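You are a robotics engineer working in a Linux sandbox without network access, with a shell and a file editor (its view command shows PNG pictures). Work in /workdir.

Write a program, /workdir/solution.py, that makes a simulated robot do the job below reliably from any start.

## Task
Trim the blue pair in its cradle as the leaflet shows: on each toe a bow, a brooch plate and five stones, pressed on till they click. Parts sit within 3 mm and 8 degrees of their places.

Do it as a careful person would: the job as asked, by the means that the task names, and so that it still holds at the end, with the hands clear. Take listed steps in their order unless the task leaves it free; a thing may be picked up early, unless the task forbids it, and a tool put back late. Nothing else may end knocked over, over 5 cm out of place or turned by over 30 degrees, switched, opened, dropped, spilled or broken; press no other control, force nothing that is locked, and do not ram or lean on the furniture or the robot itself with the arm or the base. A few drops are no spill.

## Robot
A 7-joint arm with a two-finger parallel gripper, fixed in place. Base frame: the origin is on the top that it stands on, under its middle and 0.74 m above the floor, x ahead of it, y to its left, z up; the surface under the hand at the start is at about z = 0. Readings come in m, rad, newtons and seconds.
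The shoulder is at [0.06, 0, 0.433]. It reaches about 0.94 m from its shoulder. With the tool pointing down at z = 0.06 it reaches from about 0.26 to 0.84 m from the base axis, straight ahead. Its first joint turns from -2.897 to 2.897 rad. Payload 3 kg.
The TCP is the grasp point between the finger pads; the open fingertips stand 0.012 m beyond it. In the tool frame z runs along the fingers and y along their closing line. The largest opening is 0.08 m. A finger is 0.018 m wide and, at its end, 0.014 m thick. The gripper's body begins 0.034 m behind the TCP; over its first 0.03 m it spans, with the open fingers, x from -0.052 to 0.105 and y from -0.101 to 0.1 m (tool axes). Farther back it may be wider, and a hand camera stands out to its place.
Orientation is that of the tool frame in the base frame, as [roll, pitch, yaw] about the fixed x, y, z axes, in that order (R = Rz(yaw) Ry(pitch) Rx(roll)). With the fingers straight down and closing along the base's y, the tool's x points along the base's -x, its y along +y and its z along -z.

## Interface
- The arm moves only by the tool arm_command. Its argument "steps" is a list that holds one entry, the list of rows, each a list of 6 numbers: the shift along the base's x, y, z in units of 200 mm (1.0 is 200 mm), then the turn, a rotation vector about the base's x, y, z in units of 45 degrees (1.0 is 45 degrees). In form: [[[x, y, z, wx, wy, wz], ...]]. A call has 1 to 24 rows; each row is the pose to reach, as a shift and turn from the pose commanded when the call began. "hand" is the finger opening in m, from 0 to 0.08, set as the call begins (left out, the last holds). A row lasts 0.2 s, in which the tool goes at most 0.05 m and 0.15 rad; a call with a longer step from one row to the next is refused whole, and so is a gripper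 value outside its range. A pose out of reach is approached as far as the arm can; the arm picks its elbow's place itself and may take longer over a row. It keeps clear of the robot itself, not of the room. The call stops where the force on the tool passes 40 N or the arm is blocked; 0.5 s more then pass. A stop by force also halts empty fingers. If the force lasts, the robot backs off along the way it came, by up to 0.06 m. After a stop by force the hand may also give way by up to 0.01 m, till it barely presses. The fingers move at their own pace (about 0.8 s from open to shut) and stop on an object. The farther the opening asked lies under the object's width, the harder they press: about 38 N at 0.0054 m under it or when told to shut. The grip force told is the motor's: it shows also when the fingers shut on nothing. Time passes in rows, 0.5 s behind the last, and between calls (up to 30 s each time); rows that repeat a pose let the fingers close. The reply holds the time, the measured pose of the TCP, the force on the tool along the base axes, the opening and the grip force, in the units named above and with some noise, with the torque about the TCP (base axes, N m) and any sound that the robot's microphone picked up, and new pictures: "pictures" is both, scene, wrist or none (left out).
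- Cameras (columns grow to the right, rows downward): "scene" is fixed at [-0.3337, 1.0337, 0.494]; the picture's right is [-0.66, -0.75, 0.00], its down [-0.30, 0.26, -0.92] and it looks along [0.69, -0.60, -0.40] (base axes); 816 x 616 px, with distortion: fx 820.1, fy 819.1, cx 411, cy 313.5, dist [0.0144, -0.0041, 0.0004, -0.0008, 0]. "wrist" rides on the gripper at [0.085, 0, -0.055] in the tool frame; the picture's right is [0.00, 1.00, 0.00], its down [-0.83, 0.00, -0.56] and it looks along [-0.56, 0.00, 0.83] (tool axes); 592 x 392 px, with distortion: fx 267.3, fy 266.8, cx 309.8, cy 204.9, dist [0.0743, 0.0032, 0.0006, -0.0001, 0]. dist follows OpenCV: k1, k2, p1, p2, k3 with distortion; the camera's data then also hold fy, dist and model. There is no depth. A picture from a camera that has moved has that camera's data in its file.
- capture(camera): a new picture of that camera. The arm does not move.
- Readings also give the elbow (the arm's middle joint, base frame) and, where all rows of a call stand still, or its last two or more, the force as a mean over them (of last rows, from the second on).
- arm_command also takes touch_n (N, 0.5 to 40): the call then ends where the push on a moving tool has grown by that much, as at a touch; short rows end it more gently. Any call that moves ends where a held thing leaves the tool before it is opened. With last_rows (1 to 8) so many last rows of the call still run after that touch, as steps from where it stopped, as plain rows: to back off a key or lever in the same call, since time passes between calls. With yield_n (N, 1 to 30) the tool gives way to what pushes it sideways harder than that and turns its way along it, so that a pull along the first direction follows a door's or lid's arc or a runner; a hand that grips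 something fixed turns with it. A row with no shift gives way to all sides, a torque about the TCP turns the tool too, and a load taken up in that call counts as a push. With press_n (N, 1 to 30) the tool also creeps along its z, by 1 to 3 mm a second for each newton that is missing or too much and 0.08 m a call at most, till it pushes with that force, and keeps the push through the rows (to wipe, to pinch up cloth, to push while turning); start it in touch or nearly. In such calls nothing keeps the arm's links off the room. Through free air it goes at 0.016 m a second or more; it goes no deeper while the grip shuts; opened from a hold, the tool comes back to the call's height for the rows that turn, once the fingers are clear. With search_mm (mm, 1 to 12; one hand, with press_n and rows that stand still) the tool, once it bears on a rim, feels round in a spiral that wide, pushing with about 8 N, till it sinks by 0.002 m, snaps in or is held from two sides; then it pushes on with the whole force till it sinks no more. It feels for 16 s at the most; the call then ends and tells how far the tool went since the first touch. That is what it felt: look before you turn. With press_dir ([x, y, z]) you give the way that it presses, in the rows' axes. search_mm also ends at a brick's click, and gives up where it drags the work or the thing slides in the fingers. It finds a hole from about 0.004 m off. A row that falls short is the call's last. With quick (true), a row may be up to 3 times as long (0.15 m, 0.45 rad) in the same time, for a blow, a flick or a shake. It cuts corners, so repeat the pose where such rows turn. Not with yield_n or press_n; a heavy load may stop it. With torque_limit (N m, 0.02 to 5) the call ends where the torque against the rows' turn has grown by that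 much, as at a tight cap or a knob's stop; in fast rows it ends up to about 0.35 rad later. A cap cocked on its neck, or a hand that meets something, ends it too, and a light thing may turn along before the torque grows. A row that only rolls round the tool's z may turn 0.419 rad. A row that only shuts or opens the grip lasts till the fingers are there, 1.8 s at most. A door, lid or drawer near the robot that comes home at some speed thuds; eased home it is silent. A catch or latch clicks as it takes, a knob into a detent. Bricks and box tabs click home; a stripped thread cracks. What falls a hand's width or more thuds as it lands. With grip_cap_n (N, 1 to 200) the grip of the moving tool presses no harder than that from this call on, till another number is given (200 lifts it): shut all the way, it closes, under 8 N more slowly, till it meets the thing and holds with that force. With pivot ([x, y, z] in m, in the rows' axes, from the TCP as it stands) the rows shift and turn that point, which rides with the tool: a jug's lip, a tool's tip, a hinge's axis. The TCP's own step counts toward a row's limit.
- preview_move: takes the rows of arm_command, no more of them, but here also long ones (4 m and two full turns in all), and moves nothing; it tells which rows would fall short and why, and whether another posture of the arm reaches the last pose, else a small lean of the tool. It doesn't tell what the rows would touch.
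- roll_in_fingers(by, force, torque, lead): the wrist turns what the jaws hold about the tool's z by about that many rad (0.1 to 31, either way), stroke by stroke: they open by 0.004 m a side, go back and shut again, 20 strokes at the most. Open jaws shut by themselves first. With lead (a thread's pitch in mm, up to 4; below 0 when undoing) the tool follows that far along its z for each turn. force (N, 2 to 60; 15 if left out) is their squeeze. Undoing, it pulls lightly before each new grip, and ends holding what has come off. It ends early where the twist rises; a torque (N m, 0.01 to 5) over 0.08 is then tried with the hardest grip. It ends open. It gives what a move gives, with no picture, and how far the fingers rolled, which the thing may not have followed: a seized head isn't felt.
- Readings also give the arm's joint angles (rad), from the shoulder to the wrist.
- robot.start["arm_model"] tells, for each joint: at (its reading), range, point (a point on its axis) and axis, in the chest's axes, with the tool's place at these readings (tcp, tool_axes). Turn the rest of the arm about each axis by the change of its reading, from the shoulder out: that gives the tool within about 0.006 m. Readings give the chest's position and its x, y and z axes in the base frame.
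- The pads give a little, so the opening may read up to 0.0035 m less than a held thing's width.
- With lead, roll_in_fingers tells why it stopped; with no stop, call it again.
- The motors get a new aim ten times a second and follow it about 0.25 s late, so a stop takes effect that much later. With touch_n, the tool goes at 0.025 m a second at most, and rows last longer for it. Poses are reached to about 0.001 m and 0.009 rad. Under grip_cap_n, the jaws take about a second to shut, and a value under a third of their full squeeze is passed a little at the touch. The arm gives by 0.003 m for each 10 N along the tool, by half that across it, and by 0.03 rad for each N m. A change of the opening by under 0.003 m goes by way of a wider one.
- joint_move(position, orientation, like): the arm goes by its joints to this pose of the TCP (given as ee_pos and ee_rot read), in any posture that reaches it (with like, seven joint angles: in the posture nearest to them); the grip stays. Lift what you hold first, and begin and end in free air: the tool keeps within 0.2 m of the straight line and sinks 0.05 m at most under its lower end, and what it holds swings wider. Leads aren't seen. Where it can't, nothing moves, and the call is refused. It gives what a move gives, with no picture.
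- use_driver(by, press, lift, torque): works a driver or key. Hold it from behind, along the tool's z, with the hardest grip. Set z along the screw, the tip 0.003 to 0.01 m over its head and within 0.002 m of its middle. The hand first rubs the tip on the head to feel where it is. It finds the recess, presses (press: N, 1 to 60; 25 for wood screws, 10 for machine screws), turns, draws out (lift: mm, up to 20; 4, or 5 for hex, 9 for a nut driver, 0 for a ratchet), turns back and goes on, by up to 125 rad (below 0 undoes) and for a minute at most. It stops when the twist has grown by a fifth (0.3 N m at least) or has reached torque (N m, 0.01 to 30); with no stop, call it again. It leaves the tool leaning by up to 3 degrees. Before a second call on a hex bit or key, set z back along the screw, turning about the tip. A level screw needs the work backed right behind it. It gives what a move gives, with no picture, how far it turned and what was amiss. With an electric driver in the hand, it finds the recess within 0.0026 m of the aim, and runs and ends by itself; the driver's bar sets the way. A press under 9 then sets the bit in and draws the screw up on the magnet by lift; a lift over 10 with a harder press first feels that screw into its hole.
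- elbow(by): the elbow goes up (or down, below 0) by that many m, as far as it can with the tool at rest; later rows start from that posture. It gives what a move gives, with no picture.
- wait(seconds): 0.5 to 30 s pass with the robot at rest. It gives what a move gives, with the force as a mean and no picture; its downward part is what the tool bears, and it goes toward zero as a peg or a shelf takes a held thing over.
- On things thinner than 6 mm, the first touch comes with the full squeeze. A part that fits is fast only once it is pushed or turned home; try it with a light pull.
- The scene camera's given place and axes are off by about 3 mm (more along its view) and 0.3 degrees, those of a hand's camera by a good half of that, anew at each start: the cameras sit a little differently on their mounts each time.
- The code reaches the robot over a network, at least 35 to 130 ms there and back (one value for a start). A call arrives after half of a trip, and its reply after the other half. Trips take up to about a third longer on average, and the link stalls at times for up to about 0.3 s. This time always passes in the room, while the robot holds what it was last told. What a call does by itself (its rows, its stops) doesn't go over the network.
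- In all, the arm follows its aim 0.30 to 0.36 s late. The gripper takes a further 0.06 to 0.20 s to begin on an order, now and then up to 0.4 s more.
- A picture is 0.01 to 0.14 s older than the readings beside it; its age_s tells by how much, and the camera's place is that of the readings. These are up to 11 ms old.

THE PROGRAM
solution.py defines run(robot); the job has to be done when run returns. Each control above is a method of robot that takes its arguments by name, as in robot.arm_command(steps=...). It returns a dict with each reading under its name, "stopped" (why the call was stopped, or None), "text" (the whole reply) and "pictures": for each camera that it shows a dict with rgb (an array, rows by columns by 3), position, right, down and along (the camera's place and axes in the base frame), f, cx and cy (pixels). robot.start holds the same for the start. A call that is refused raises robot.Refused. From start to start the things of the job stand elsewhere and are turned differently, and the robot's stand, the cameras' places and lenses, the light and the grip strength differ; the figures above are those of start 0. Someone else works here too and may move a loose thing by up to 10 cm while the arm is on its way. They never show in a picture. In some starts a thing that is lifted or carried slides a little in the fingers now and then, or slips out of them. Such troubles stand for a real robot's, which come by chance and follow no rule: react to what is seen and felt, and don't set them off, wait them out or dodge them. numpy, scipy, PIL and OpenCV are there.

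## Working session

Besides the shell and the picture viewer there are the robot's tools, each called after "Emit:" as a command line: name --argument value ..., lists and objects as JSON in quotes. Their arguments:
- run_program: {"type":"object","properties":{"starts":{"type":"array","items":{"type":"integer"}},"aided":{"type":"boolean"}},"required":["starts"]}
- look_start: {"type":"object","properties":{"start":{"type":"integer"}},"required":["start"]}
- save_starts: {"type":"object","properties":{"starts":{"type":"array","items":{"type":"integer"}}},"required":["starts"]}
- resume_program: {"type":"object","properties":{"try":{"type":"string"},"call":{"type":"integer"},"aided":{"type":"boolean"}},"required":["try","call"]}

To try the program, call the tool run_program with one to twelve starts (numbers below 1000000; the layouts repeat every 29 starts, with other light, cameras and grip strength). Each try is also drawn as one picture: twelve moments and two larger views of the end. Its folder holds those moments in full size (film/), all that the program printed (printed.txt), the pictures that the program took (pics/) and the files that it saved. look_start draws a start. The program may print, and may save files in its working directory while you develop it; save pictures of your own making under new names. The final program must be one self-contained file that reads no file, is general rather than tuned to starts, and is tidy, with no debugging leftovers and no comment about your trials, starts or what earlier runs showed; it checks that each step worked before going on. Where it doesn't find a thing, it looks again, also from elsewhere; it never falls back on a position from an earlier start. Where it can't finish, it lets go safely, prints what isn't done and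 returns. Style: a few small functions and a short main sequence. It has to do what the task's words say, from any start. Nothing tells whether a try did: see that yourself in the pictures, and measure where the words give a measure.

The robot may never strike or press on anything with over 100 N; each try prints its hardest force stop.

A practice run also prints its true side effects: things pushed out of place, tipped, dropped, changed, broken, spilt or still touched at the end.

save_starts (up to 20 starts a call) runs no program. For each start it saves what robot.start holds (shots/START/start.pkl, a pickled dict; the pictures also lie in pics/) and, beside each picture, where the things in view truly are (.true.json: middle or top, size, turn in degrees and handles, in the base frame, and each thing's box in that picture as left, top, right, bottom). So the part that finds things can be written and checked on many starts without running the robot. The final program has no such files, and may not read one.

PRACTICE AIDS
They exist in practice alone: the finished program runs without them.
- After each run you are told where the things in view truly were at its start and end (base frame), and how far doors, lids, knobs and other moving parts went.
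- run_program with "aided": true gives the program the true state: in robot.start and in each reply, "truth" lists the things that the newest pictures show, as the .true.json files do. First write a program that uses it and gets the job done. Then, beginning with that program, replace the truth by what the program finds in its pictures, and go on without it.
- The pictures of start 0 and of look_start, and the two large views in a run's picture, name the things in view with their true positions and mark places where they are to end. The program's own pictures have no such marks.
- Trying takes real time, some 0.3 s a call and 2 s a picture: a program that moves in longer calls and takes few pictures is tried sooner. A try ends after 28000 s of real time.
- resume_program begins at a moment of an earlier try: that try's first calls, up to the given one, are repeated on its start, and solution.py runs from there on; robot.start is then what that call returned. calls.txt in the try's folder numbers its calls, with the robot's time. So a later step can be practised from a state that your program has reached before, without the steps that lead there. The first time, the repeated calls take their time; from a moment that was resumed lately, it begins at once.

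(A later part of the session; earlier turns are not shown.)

```bash
cd /workdir; ls; ls src dev; wc -l src/*; cat src/a_geometry.py src/b_vision.py
```

```text
dev
pics
runs
shots
solution.py
src
start0
v
dev:
b.sh
base.py
cam.py
e1.py
e10.py
e2.py
e3.py
e4.py
e5.py
e6.py
e7.py
e8.py
e9.py
fit0.py
j.py
lib.py
log.py
m004.npy
m1.py
m2.py
m3.py
m4.py
m5.py
m6.py
o.sh
s1.py
s2.py
s3.py
s4.py
sheet.py
t1.py
t10.py
t11.py
t2.py
t3.py
t4.py
t5.py
t6.py
t7.py
t8.py
t9.py
u1.py
u2.py
u3.py
u4.py
u5.py
u6.py
u7.py
u8.py
w1.py
w2.py
w3.py
w4.py
w5.py
w6.py
x1.py
x2.py
x3.py
x4.py
x5.py
y1.py
y2.py
y3.py

src:
a_geometry.py
b_vision.py
c_things.py
d_arm.py
e_bench.py
f_find.py
g_handle.py
h_main.py
  116 src/a_geometry.py
  211 src/b_vision.py
  168 src/c_things.py
  215 src/d_arm.py
  203 src/e_bench.py
  224 src/f_find.py
  173 src/g_handle.py
  168 src/h_main.py
 1478 total
"""Trim the blue pair in its cradle: shoes, bows, brooch plates, pink stones, centre stones.

Lengths are in mm and angles in degrees. A pose is a 4 x 4 matrix. The hand's frame has z up
along the fingers, y along their closing line, and the wrist camera on its -x side.
"""
from contextlib import contextmanager, suppress
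from dataclasses import dataclass
from functools import cache
from heapq import heappop, heappush
from itertools import islice, product

import cv2
import numpy as np
from scipy import ndimage
from scipy.spatial.transform import Rotation

inv = np.linalg.inv
norm = np.linalg.norm


class Setback(Exception):
    """A step did not work out."""


# ---------------------------------------------------------------- poses and solids

def pose(x=0.0, y=0.0, z=0.0, yaw=0.0, pitch=0.0, roll=0.0):
    turn = Rotation.from_euler('ZYX', [yaw, pitch, roll], degrees=True)
    return frame(turn.as_matrix(), (x, y, z))


def frame(axes, origin):
    place = np.eye(4)
    place[:3, :3], place[:3, 3] = axes, origin
    return place


def apply(place, points):
    return np.asarray(points) @ place[:3, :3].T + place[:3, 3]


def raised(place, height):
    return frame(place[:3, :3], place[:3, 3] + (0, 0, height))


def angles(place):
    """Yaw, pitch and roll."""
    return Rotation.from_matrix(place[:3, :3]).as_euler('ZYX', degrees=True)


def heading(place):
    return np.degrees(np.arctan2(-place[0, 1], place[1, 1]))


def tilt(place):
    return np.degrees(np.arccos(np.clip(place[2, 2], -1, 1)))


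def turn_between(start, end):
    return Rotation.from_matrix(end[:3, :3] @ start[:3, :3].T).as_rotvec(degrees=True)


def apart(one, other):
    """Distance as seen from above."""
    return norm(one[:2, 3] - other[:2, 3])


def blend(start, end, share):
    turn = Rotation.from_rotvec(share * turn_between(start, end), degrees=True).as_matrix()
    return frame(turn @ start[:3, :3], start[:3, 3] + share * (end[:3, 3] - start[:3, 3]))


def wrapped(angle, low=-180.0):
    return (angle - low) % 360 + low


def box(x, y, z, rounding=0.0):
    """A box by its three ranges; rounding widens it all round in plan."""
    ranges = np.array([x, y, z], float)
    return np.r_[ranges.mean(1), np.ptp(ranges, axis=1) / 2, rounding]


def pillar(x, y, radius, z):
    return box((x, x), (y, y), z, radius)


def gaps(boxes, points):
    """How far each point keeps from each box, in plan and in height; negative inside."""
    gap = np.abs(points[..., None, :] - boxes[:, :3]) - boxes[:, 3:6]
    plan = gap[..., :2]
    plan = norm(np.maximum(plan, 0), axis=-1) + np.minimum(plan.max(-1), 0) - boxes[:, 6]
    return plan, gap[..., 2]


def corners_of(block):
    """Points round the lower and upper rim of a box."""
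    turns = np.radians(np.arange(15, 360, 30))
    outward = np.c_[np.cos(turns), np.sin(turns), 0 * turns]
    rim = np.sign(outward) * block[3:6] + outward * block[6]
    return block[:3] + np.vstack([rim + (0, 0, side * block[5]) for side in (-1, 1)])


def skin(boxes, spacing):
    """Points that cover the faces of boxes."""
    points = []
    for block in boxes:
        half = block[3:6] + (block[6], block[6], 0)
        ticks = [np.linspace(-1, 1, int(np.ceil(2 * size / spacing)) + 1) for size in half]
        grid = np.array(list(product(*ticks)))
        grid = grid[np.abs(grid).max(1) == 1]
        if block[6]:
            grid[:, :2] /= np.maximum(norm(grid[:, :2], axis=1, keepdims=True), 1)
        points.append(block[:3] + grid * half)
    return np.vstack(points)


# ---------------------------------------------------------------- seeing outlines

# Weights on red, green and blue that set a colour off against what lies around it.
GOLD, YELLOW, PINK, GREEN = (0, 6, -9), (3, 1.5, -6.5), (3, -7.5, 4.5), (-3.3, 3.3, 0)
BLUE, WOOD, WHITE, DARK = (-3, 0, 3), (3, 0, -3), (0, 2.5, 2.5), (-1.2, -1.2, -1.2)


def outline(corners, colour, spacing, side=(0, 0), closed=True):
    """Points along the rim of a coloured face that lies to the left of the corners' run.

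    A row holds the point, the outward normal, the colour, and how far outward and upward
    the side face runs that shares this colour.
    """
    corners = np.array(corners, float)
    ends = np.roll(corners, -1, 0) if closed else corners[1:]
    rows = []
    for start, end in zip(corners, ends):
        along = end - start
        count = max(1, round(norm(along) / spacing))
        normal = np.array([along[1], -along[0], 0]) / norm(along[:2])
        rows += [np.r_[start + along * (i + 0.5) / count, normal, colour, side]
                 for i in range(count)]
    return np.array(rows)


def rectangle(x, y, z, length, width):
    return [(x + a * length / 2, y + b * width / 2, z)
            for a, b in ((1, -1), (1, 1), (-1, 1), (-1, -1))]


def arc(x, y, z, radius, start=0, end=345, count=24):
    return [(x + radius * np.cos(a), y + radius * np.sin(a), z)
            for a in np.radians(np.linspace(start, end, count))]


def moved(shape, place):
    return np.c_[apply(place, shape[:, :3]), shape[:, 3:6] @ place[:3, :3].T, shape[:, 6:]]


def contrast(inside, outside, colour):
    """About 1 or more where the inside has that colour and the outside has not."""
    return ((inside - outside) * colour).sum(-1) / ((inside + outside).sum(-1) / 3 + 20)


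class View:
    """A picture with the pose of its camera (x right, y down, z along)."""

    def __init__(self, picture, eye=None):
        self.eye = self.given_eye(picture) if eye is None else eye
        self.rgb = cv2.GaussianBlur(picture['rgb'].astype(np.float32), (0, 0), 0.6)
        self.focal = np.array([picture['f'], picture.get('fy', picture['f'])])
        self.centre = np.array([picture['cx'], picture['cy']])
        self.lens = picture.get('dist', np.zeros(5))

    @staticmethod
    def given_eye(picture):
        axes = np.array([picture['right'], picture['down'], picture['along']]).T
        return frame(Rotation.from_matrix(axes).as_matrix(), 1000 * np.array(picture['position']))

    def project(self, points):
        seen = apply(inv(self.eye), points)
        x, y = np.moveaxis(seen[..., :2] / np.maximum(seen[..., 2:], 1), -1, 0)
        k1, k2, p1, p2, k3 = self.lens
        r2 = np.minimum(x * x + y * y, 3)
        gain = 1 + r2 * (k1 + r2 * (k2 + r2 * k3)) + 2 * (p1 * y + p2 * x)
        return np.stack([x * gain + p2 * r2, y * gain + p1 * r2], -1) * self.focal + self.centre

    def colours(self, pixels):
        """The colours at an array of pixel places; nan outside the picture."""
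        return cv2.remap(self.rgb, pixels.astype(np.float32), None, cv2.INTER_LINEAR,
                         borderValue=(np.nan,) * 3)

    def hide(self, points):
        """Blank what a convex body covers."""
        corners = np.clip(self.project(points), -5000, 5000).astype(np.int32)
        mask = cv2.fillConvexPoly(np.zeros(self.rgb.shape[:2], np.uint8), cv2.convexHull(corners), 1)
        self.rgb[mask > 0] = np.nan


def plan_grid(about, reach, step):
    """Points of a level grid that reaches so far along a pose's x and y."""
    ticks = [step * np.arange(-(size // step), size // step + 1) for size in reach]
    return apply(about, np.stack(np.meshgrid(*ticks, 0, indexing='ij'), -1)[:, :, 0])


def peaks(score, spacing, least):
    """The cells of a score's local maxima, best first."""
    cells = np.argwhere((score == ndimage.maximum_filter(score, spacing)) & (score > least))
    return sorted(map(tuple, cells), key=lambda cell: -score[cell])


def scan(view, shape, about, reach, step, yaws, least, close=False):
    """Level poses within reach of a pose where the picture shows a shape, as (score, pose)."""
    shape = shape[::1 + len(shape) // 90]
    rim = int(norm(shape[:, :2], axis=1).max() / step) + 3
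    grid = plan_grid(about, np.add(reach, (rim + 0.01) * step), step)
    rows, columns = np.subtract(grid.shape[:2], 2 * rim)

    @cache
    def layer(level, colour):
        rgb = view.colours(view.project(grid + (0, 0, level * step)))
        rgb = (rgb[:-1, :-1] + rgb[1:, :-1] + rgb[:-1, 1:] + rgb[1:, 1:]) / 4
        return np.stack([rgb @ np.float32(colour), rgb.mean(-1) + 10])

    @cache
    def edges(level, colour, across):
        inside = layer(level, colour)
        outside = np.roll(inside, across, (1, 2))
        return np.nan_to_num(np.clip((inside[0] - outside[0]) / (inside[1] + outside[1]), -1, 1))

    best, best_yaw = np.full((rows, columns), -1.0), np.zeros((rows, columns))
    for yaw in yaws:
        turned = moved(shape, pose(yaw=yaw))
        if close:
            turned[:, :3] = silhouette(turned, apply(inv(about), view.eye[:3, 3]))
        layers = [(round(row[2] / step), tuple(row[6:9])) for row in turned.tolist()]
        inner, outer = (np.floor(turned[:, :2] / step + side * turned[:, 3:5]).astype(int) + rim
                        for side in (-1.4, 1.4))
        score = np.zeros((rows, columns), np.float32)
        for key, (i, j), across in zip(layers, inner.tolist(), (inner - outer).tolist()):
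            score += edges(*key, tuple(across))[i:i + rows, j:j + columns]
        best_yaw[score > best] = yaw
        best = np.maximum(best, score)
    best /= len(shape)
    return [(best[i, j], pose(*grid[i + rim, j + rim], heading(about) + best_yaw[i, j]))
            for i, j in peaks(best, rim, least)]


def spots(view, colour, about, reach, least):
    """Where the picture shows a speck of a colour on a level, as (score, pose)."""
    grid = plan_grid(about, reach, 2.0)
    rgb = cv2.GaussianBlur(view.colours(view.project(grid)), (5, 5), 1.0)
    ring = np.round(arc(0, 0, 0, 7, 0, 330, 12))[:, :2].astype(int)
    rises = [contrast(rgb, np.roll(rgb, shift, (0, 1)), np.float32(colour)) for shift in ring]
    score = np.sort(np.nan_to_num(rises), 0)[2]
    return [(score[cell], pose(*grid[cell])) for cell in peaks(score, 9, least)]


def silhouette(shape, eye):
    """The rim's points, or those across the side face where these stand farther out."""
    sight = eye - shape[:, :3]
    ahead = (sight * shape[:, 3:6]).sum(1)
    farther = shape[:, 9] * sight[:, 2] > shape[:, 10] * ahead
    side = shape[:, 9:10] * shape[:, 3:6] + shape[:, 10:] * (0, 0, 1)
    return shape[:, :3] + farther[:, None] * side


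def find_edges(view, shape, place, reach):
    """Pair a placed shape's silhouette with the edges that the picture shows within reach of it.

    Gives the points that have an edge, the edges' pixels and normals, and the count in view.
    """
    eye = apply(inv(place), view.eye[:3, 3])
    points = silhouette(shape, eye)
    pixels = view.project(apply(place, points))
    along = view.project(apply(place, points + np.cross(shape[:, 3:6], (0, 0, 0.1)))) - pixels
    normals = along[:, ::-1] * (1, -1) / norm(along, axis=1, keepdims=True)
    span = np.clip(reach * view.focal[0] / norm(eye), 2, 16)
    offsets = np.arange(-np.ceil(span) - 1.5, np.ceil(span) + 1.6, 0.5)
    profile = view.colours(pixels[:, None] + offsets[:, None] * normals[:, None])
    strength = contrast(profile[:, :-4], profile[:, 4:], shape[:, None, 6:9])
    in_view = np.isfinite(strength).all(1)
    rise = ((profile[:, :-4] - profile[:, 4:]) * shape[:, None, 6:9]).sum(-1)
    offsets, rows = offsets[2:-2], np.arange(len(shape))
    crest = (rise[:, 1:-1] >= rise[:, :-2]) & (rise[:, 1:-1] > rise[:, 2:])
    merit = crest * strength[:, 1:-1] * (1 - 0.5 * (offsets[1:-1] / span) ** 2)
    peak = 1 + np.nan_to_num(merit).argmax(1)
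    keep = in_view & crest[rows, peak - 1] & (strength[rows, peak] > 0.22)
    before, at, after = (rise[rows, peak + k][keep] for k in (-1, 0, 1))
    shift = offsets[peak[keep]] + 0.25 * (before - after) / (before - 2 * at + after)
    return points[keep], pixels[keep] + shift[:, None] * normals[keep], normals[keep], in_view.sum()


def settle(misfit, step):
    """One robust Gauss-Newton update of parameters that are expected near 0, within about 1."""
    miss = misfit(step)
    slope = np.array([(misfit(step + nudge) - miss) / 1e-3 for nudge in 1e-3 * np.eye(len(step))])
    change = np.zeros(len(step))
    for scale in (8, 4, 2, 1, 0.7, 0.7):
        weighted = slope / (1 + ((miss + change @ slope) / scale) ** 2)
        change = np.linalg.solve(weighted @ slope.T + np.eye(len(step)), -weighted @ miss - step)
    return step + change


def fit(shape, place, views, slack, reach=3.0, mount_slack=()):
    """Lay a shape on the edges that the views show; gives its pose and the share that matches.

    slack is how far each of pose()'s arguments may be off. With mount_slack the cameras'
    common mounting error is fitted too, and the views are corrected by it.
    """
    slack = np.r_[slack, np.zeros(6 - len(slack)), mount_slack]
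    eyes = [view.eye for view in views]

    def misfit(step):
        change = step * slack
        trial, mount = place @ pose(*change[:6]), pose(*change[6:])
        misses = []
        for view, eye, (points, pixels, normals, _) in zip(views, eyes, edges):
            view.eye = eye @ mount
            misses.append(((view.project(apply(trial, points)) - pixels) * normals).sum(1))
        return np.concatenate(misses)

    step, fitted = np.zeros(len(slack)), place
    for share in (1, 0.6, 0.3, 0.3):
        edges = [find_edges(view, shape, fitted, share * reach) for view in views]
        step = settle(misfit, step)
        fitted, misses = place @ pose(*(step * slack)[:6]), misfit(step)
    in_view = max(sum(found[3] for found in edges), len(shape) * len(views) / 3)
    return fitted, (np.abs(misses) < 1.2).sum() / in_view
```

```bash
cd /workdir; cat src/c_things.py src/d_arm.py
```

```text
# ---------------------------------------------------------------- the things of the job

@dataclass(eq=False)
class Kind:
    """What a sort of thing looks like and takes up, in a frame at the middle of its underside."""
    name: str
    shape: np.ndarray
    solid: list
    symmetry: int = 360     # the turn after which it looks the same
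    step: float = 2.0       # grid on which it is looked for

    def __post_init__(self):
        self.solid = np.array(self.solid)
        self.corners = np.array([corners_of(block) for block in self.solid])
        self.radius = norm(self.shape[:, :2], axis=1).max()

    @property
    def yaws(self):
        return np.arange(0, self.symmetry, min(15, 1.5 * np.degrees(self.step / self.radius)))

    @property
    def turns(self):
        return [pose(yaw=yaw) for yaw in range(0, 360, self.symmetry)]


@dataclass(eq=False)
class Part(Kind):
    holds: tuple = ()       # (cost, pose of the fingertips, width between them)
    travel: float = 0.0     # way from meeting its post, pin or socket until it is seated
    push: float = 10.0      # force that seats it, N
    fallen: tuple = ()      # (shape, yaws, pose) of the other ways in which it comes to rest


def shoe_kind(name, outward, sticker):
    """The frame lies under the post, with x towards the heel."""
    throat = [(45.3, -33.2, 24.2), (33.4, -31.9, 28.6), (22.3, -24.4, 36.7), (13.4, -11.7, 42.8),
              (10.6, -0.4, 43.8), (13.4, 10.3, 42.4), (20.8, 21.5, 37.7), (30.2, 29.5, 30.2),
              (41.2, 33.7, 23.7), (50.4, 34, 20.7)]
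    throat = [(x, outward * y, z) for x, y, z in throat[::outward]]
    label = [(x, y, z + 0.3 * (x - 141.9)) for x, y, z in arc(141.9, outward * 0.9, 62.5, 11)]
    shape = np.vstack([outline(rectangle(0, 0, 44.5, 15.5, 21.5), GOLD, 2.4, side=(0, -5)),
                       outline(label, sticker, 3), outline(throat, BLUE, 4, closed=False)])
    profile = ((-66, -25, 22, 29), (-25, -9, 32, 39), (-9, 16, 37, 44.5), (16, 85, 38, 40),
               (85, 112, 28, 56), (112, 140, 30, 78), (140, 165, 29, 98), (165, 183, 23, 116))
    solid = [box((start, end), (-side, side), (0, top)) for start, end, side, top in profile]
    holds = [(cost, pose(x, outward * 3.3, z, -0.8 * outward), 50)
             for cost, x, z in ((0, 86, 20), (4, 88, 26))]
    return Part(name, shape, solid + [box((-3, 3), (-3, 3), (0, 59.5))], step=3.0, holds=holds,
                travel=18.0)


def bow_kind():
    quarter = [(7.9, 0), (7.9, 8.5), (7.3, 8.6), (14.1, 30.9), (14.2, 33.4), (13, 36), (9.4, 37)]
    half = quarter + [(-x, y) for x, y in quarter[:0:-1]]
    rim = [(side * x, side * y, 6) for side in (1, -1) for x, y in half]
    solid = [box((-7.5, 7.5), (-9, 9), (0, 6)), box((-11, 11), (-22, 22), (0, 6))]
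    solid += [box((-14, 14), sorted((side * 22, side * 37)), (0, 6)) for side in (1, -1)]
    return Part('bow', outline(rim, WHITE, 2, side=(0, -4.6)), solid, symmetry=180,
                holds=[(0, pose(z=1.2, yaw=90), 15), (12, pose(z=1.2), 74)], travel=14.5)


def plate_kind():
    lobe = outline(arc(12.1, 12.1, 3, 7.6, -90, 180, 18), GOLD, 2, side=(0, -3.3), closed=False)
    flank = outline([(11.8, -4.5, 3), (11.8, 4.5, 3)], GOLD, 2, side=(0, -3.3), closed=False)
    shape = np.vstack([moved(np.vstack([lobe, flank]), pose(yaw=yaw)) for yaw in range(0, 360, 90)])
    solid = [pillar(x, y, radius, (0, top)) for x, y in PINS for radius, top in ((7.5, 3), (2, 8))]
    solid.append(box((-12, 12), (-12, 12), (0, 3)))
    holds = [(0, pose(z=-2.5), 37), (8, pose(z=0.6), 37), (6, pose(z=-2, yaw=45), 49)]
    return Part('brooch plate', shape, solid, symmetry=90, step=1.5, holds=holds, travel=8.5)


def lying_shape(colour, girth, cup, gem):
    """A stone on its side, with the gem towards x and the frame under the middle of the cup."""
    def rim(x, radius, way):
        return [(x, way * y, z) for z, y, _ in arc(girth, 0, 0, radius, -74, 74, 6)]

    base, mouth = rim(-cup / 2, girth, -1), rim(cup / 2, girth, 1)
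    girdle, table = rim(cup / 2, gem, -1), rim(cup / 2 + 0.53 * gem, 0.55 * gem, 1)
    runs = (([mouth[-1], *base, mouth[0]], GOLD), ([girdle[-1], *table, girdle[0]], colour),
            (mouth, GOLD), (girdle, colour))
    edges = [outline(run, tint, girth / 5, closed=False) for run, tint in runs]
    for edge in edges[:2]:
        edge[:, 10] = 2 * (girth - edge[:, 2])
    return np.vstack(edges)


def stone_kind(name, colour, girth, cup, height, gem, bore, holds):
    """A gem in a gold cup of some radius and height, with a bore underneath."""
    girdle = outline(arc(0, 0, cup, gem, 0, 350, 36), colour, gem, side=(-0.15 * gem, 0.38 * gem))
    on_side = lying_shape(colour, girth, cup, gem)
    on_head = np.vstack([outline(arc(0, 0, height, girth), GOLD, girth, side=(0, -cup)),
                         outline(arc(0, 0, height, bore), DARK, bore)])
    fallen = [(on_side, range(0, 360, 15), pose(-cup / 2, 0, girth, pitch=90)),
              (on_head, [0], pose(z=height, pitch=180))]
    return Part(name, girdle, [pillar(0, 0, girth, (0, height))], symmetry=15, step=gem / 4,
                holds=[(0, tips, 2 * girth) for tips in holds], travel=5.5, push=20.0, fallen=fallen)


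def cradle_kind():
    """x points from the toes to the heels, y to the right shoe's side."""
    faces = [outline(rectangle(0, 0, 18, 260, 230), WOOD, 12, side=(0, -18)),
             outline(arc(-113, 92, 18, 11), YELLOW, 6), outline(arc(-113, -92, 18, 11), GREEN, 6)]
    solid = [box((-130, 130), (-115, 115), (0, 18))]
    for y in (57.5, -57.5):
        faces.append(outline(rectangle(97, y, 26, 38, 38), DARK, 6, side=(0, -8)))
        solid.append(box((78, 116), (y - 19, y + 19), (0, 26)))
    solid += [pillar(-87.3, y, 5, (0, 36)) for y in (-85, -26.7, 26.7, 85)]
    return Kind('cradle', np.vstack(faces), solid, step=4.0)


def mat_kind():
    """x points away from the robot. Long edges that run on past the corners count against it."""
    faces = [outline(rectangle(0, 0, MAT_TOP, 380, 972), BLUE, 15)]
    for side, (start, end) in product((1, -1), ((500, 650), (-650, -500))):
        run = [(side * 190, side * start, MAT_TOP), (side * 190, side * end, MAT_TOP)]
        faces.append(outline(run, WOOD, 15, closed=False))
    return Kind('mat', np.vstack(faces), [box((-190, 190), (-486, 486), (-50, MAT_TOP))],
                symmetry=180, step=8.0)


def leaflet_kind():
    """The frame lies at the middle of its foot; it leans back along x, towards a wall."""
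    rim = [(60, 210, 104), (0, 210, 0), (0, -210, 0), (60, -210, 104)]
    sides = [outline(rim[k:k + 2], (-3, 0, 4), 5, closed=False) for k in (0, 2)]
    solid = [box((x, 220), (-213, 213), (0, 1.73 * x + 9)) for x in range(0, 155, 5)]
    return Kind('leaflet', np.vstack(sides + [outline(rim[1:3], WHITE, 15, closed=False)]),
                solid + [box((200, 400), (-2000, 2000), (0, 2000))], step=4.0)


PINS = ((12, 12), (-12, 12), (-12, -12), (12, -12))
MAT_TOP = 9.0
RACK = Kind('rack', outline(rectangle(0, 0, 3, 270, 55), WOOD, 6, side=(0, -3)),
            [box((-137, 137), (-28, 28), (0, 3)), box((-137, 137), (-11.5, 11.5), (0, 12))],
            symmetry=180, step=3.0)
MAT, LEAFLET, CRADLE = mat_kind(), leaflet_kind(), cradle_kind()
LEFT_SHOE, RIGHT_SHOE = shoe_kind('left shoe', -1, GREEN), shoe_kind('right shoe', 1, YELLOW)
BOW, PLATE = bow_kind(), plate_kind()
PINK_STONE = stone_kind('pink stone', PINK, girth=6.5, cup=7.9, height=11, gem=5.75, bore=2.4,
                        holds=[pose(3, 0, 2), pose(-3, 0, 2)])
GREEN_STONE = stone_kind('centre stone', GREEN, girth=9, cup=14, height=19, gem=7.7, bore=4.2,
                         holds=[pose(z=11.7)])
SHOES, STONES = (LEFT_SHOE, RIGHT_SHOE), (PINK_STONE, GREEN_STONE)


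@dataclass(eq=False)
class Thing:
    """A thing that lies loose, or rides on a parent: the cradle, another part or the arm."""
    kind: Kind
    local: np.ndarray
    parent: object = None
    score: float = 1.0      # how clearly it was seen

    @property
    def place(self):
        return self.local if self.parent is None else self.parent.place @ self.local

    @property
    def middle(self):
        return apply(self.place, self.kind.solid[:, :3].mean(0))

    def seen_at(self, place):
        self.local = place if self.parent is None else inv(self.parent.place) @ place

    def hand_to(self, parent):
        place, self.parent = self.place, parent
        self.seen_at(place)


# ---------------------------------------------------------------- the arm

SHOULDER = np.array([60.0, 0.0, 433.0])
STRETCH = (217.0, 716.0)    # least and greatest distance from the shoulder to the wrist
UPPER_ARM, FOREARM = 326.6, 392.8
LEAST_BEND = -27.0          # of the hand against the forearm
TWIST = (-142.0, 232.0)     # range of the hand's yaw against the arm's direction
EASY_TWIST = (-95.0, 185.0)
TIP = 12.3                  # the fingertips stand this far beyond the hand's origin
GIVE = np.array([0.15, 0.15, 0.3])  # mm per N
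FINGER = np.vstack([skin([box((-9, 9), (0, 14), (-TIP, 8))], 4.5),
                    skin([box((-11, 11), (4, 28), (14, 34))], 10)])
BODY = np.vstack([skin([box((-23, 23), (-102, 102), (33, 110)), box((23, 53), (-26, 26), (43, 85)),
                        box((-103, -70), (-26, 26), (45, 90)),
                        box((-115, -100), (-26, 26), (63, 90))], 16),
                  skin([pillar(0, 0, 52, (110, 160)), pillar(0, 0, 100, (160, 260))], 35)])


def fingers(opening):
    finger = FINGER + (0, opening / 2, 0)
    return finger, finger * (1, -1, 1)


def wrist_point(hand):
    """Where the wrist's axes cross, measured from the shoulder."""
    up = hand[:3, 2]
    flange = hand[:3, 3] + 207 * up - SHOULDER
    outward = flange * (1, 1, 0)
    outward -= up * (outward @ up)
    return flange - 88 * outward / norm(outward)


def overreach(hand):
    """1 where a pose is too far for the arm, -1 where it is too near, else 0."""
    wrist = wrist_point(hand)
    stretch = norm(wrist)
    if not STRETCH[0] <= stretch <= STRETCH[1]:
        return np.sign(stretch - STRETCH[0])
    corner = np.arccos((stretch ** 2 + FOREARM ** 2 - UPPER_ARM ** 2) / (2 * stretch * FOREARM))
    forearm = np.degrees(np.arccos(wrist[2] / stretch) + corner) + 12.1
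    lean = np.degrees(np.arcsin(hand[:2, 2] @ wrist[:2] / norm(wrist[:2])))
    return -1 if 180 + lean - forearm < LEAST_BEND else 0


def polar(hand):
    """Azimuth, radius, height, twist, pitch and roll."""
    x, y, _ = hand[:3, 3] - SHOULDER
    azimuth, (yaw, pitch, roll) = np.degrees(np.arctan2(y, x)), angles(hand)
    return np.array([azimuth, np.hypot(x, y), hand[2, 3], yaw - azimuth, pitch, roll])


def from_polar(azimuth, radius, z, twist, pitch, roll):
    """That pose, drawn in or pushed out as far as the arm's reach asks."""
    outward = np.array([np.cos(np.radians(azimuth)), np.sin(np.radians(azimuth)), 0])
    hand = pose(*(SHOULDER + radius * outward)[:2], z, azimuth + twist, pitch, roll)
    for _ in range(100):
        excess = overreach(hand)
        if not excess:
            break
        hand[:3, 3] -= 2 * excess * outward
    return hand


def spaced(corners, stride):
    """Polar poses that lead from corner to corner, round the robot, at most a stride apart."""
    line = [corners[0]]
    for start, end in zip(corners, corners[1:]):
        change = end - start
        way = np.hypot(np.radians(change[0]) * max(start[1], end[1]), norm(change[1:3]))
        count = int(max(way, 5 * norm([change[0] + change[3], *change[4:]])) / stride) + 1
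        line += [start + change * (k + 1) / count for k in range(count)]
    return np.array(line)


def straight(start, end, stride=36.0):
    count = int(max(norm(end[:3, 3] - start[:3, 3]) / stride, norm(turn_between(start, end)) / 7.5))
    return [blend(start, end, (k + 1) / (count + 1)) for k in range(count + 1)]


class Arm:
    """The robot's controls in terms of absolute hand poses."""

    def __init__(self, robot):
        self.robot, self.clicked = robot, False
        self.load, self.load_bias = None, pose()    # the held part, and how it seemed misplaced
        self.note(robot.start)
        self.start = self.aim = self.place
        self.mount = inv(self.place) @ View.given_eye(robot.start['pictures']['wrist'])

    def note(self, reply):
        tool = Rotation.from_euler('xyz', reply['ee_rot']).as_matrix()
        self.place = frame(tool * (-1, 1, -1), 1000 * np.array(reply['ee_pos']))
        self.width = 1000 * reply['grip_width']
        self.wrist = -np.degrees(reply['joint angles'][6])
        self.clicked |= any(line.startswith('heard') and ('snap' in line or 'click' in line)
                            for line in reply['text'].splitlines())
        self.reply = reply

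    def load_parts(self):
        """Points on each box of what the fingers hold, in the hand's frame."""
        load = self.load
        boxes = load.kind.solid if load else ()
        return [apply(load.local, skin([block], 4 + load.kind.radius / 8)) for block in boxes]

    def view(self, blanked=True):
        """The wrist's latest picture, by default without the fingers and what they hold."""
        view = View(self.reply['pictures']['wrist'], self.place @ self.mount)
        for points in (*fingers(self.width), *self.load_parts()) if blanked else ():
            view.hide(apply(self.place, points))
        return view

    def polar(self, hand):
        """Polar pose with the twist by which the wrist gets there."""
        values = polar(hand)
        nearest = wrapped(values[3], self.wrist - 180)
        values[3] = nearest if TWIST[0] < nearest < TWIST[1] else wrapped(nearest, -135)
        return values

    def effort(self, hand):
        """How unwelcome a pose is, for the wrist's way and strain and for nearness to the base."""
        _, radius, _, twist, _, _ = self.polar(hand)
        strain = abs(twist - np.clip(twist, *EASY_TWIST))
        return abs(twist - self.wrist) / 120 + strain / 8 + max(0, 320 - radius) / 30

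    def rows(self, path):
        rows, last = [], np.zeros(3)
        for hand in path:
            turn = turn_between(self.aim, hand)
            last = min(turn, turn * (1 - 360 / max(norm(turn), 1e-6)), key=lambda t: norm(t - last))
            rows.append([*(hand[:3, 3] - self.aim[:3, 3]) / 200, *last / 45])
        return [np.array(rows).tolist()]

    def can_follow(self, path):
        path = path[::-1][::1 + len(path) // 24][::-1]
        return 'fall short' not in self.robot.preview_move(steps=self.rows(path))['text']

    def follow(self, path, opening=None, picture=False, **options):
        """Go through the poses; False where something ended the motion early."""
        if opening is not None:
            options['hand'] = opening / 1000
        chunks = -(-len(path) // 24)
        for k in range(chunks):
            part = path[k * len(path) // chunks:(k + 1) * len(path) // chunks]
            pictures = 'wrist' if picture and k == chunks - 1 else 'none'
            self.note(self.robot.arm_command(steps=self.rows(part), pictures=pictures, **options))
            ended = bool(self.reply['stopped']) or 'out of reach' in self.reply['text']
            self.aim = self.place if ended or 'press_n' in options else part[-1]
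            if ended:
                return False
        return True

    def travel(self, path, opening=None, picture=False):
        """Follow a path through free air and come to rest."""
        if not self.follow(path + [path[-1]] * 2, opening, picture):
            raise Setback(f"the arm was stopped: {self.reply['stopped'] or 'out of reach'}")
        self.mind_load()
        strayed = norm(self.place[:3, 3] - self.aim[:3, 3]) > 2.5
        self.aim = blend(self.aim, self.place, 1 if strayed else 0.25)

    @property
    def lost_load(self):
        return self.load is not None and self.width < 4

    def mind_load(self):
        if self.lost_load:
            raise Setback(f'the {self.load.kind.name} has slipped out')

    def home_in(self, goal):
        """Correct what is left between the hand and a pose that it has gone to."""
        for _ in range(2):
            if apart(self.place, goal) > 0.8:
                self.aim = blend(self.aim, self.place, 0.5)
                self.travel(straight(self.aim, goal))

    def ease(self):
        """Give way until the hand no longer presses on anything."""
        self.follow([self.aim] * 2)
        force = np.array(self.reply['wrist_force'])
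        if norm(force) > 3:
            self.follow([pose(*GIVE * force) @ self.aim] * 3)
        self.aim = self.place

    def feel_to(self, goal, force, stride=2.0):
        """Go slowly towards a pose; False if the hand met that force first."""
        arrived = self.follow(straight(self.aim, goal, stride), touch_n=force)
        self.mind_load()
        return arrived

    def press(self, force, **search):
        """Push down until the hand sinks no more."""
        for _ in range(4):
            height = self.place[2, 3]
            self.follow([self.aim] * 6, press_n=force, press_dir=[0, 0, -1], **search)
            self.mind_load()
            if search or self.clicked or height - self.place[2, 3] < 1.5:
                break

    def rise(self, height, picture=False):
        self.travel(straight(self.aim, raised(self.aim, height), 10), picture=picture)

    def grip(self, opening, picture=False):
        self.follow([self.aim] * 2, opening, picture)

    def reset_posture(self):
        """Bring elbow and forearm back into the arm's plane, with the hand ending where it is."""
        with suppress(self.robot.Refused):
            if abs(self.reply['joint angles'][4]) > 0.4:
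                self.note(self.robot.elbow(by=0.4))
            azimuth, _, _, twist, _, _ = np.radians(self.polar(self.place))
            self.note(self.robot.joint_move(position=self.reply['ee_pos'],
                                            orientation=self.reply['ee_rot'],
                                            like=[azimuth, 0, 0, 2.5, 0, 0.6, -twist]))
        self.aim = self.place
```

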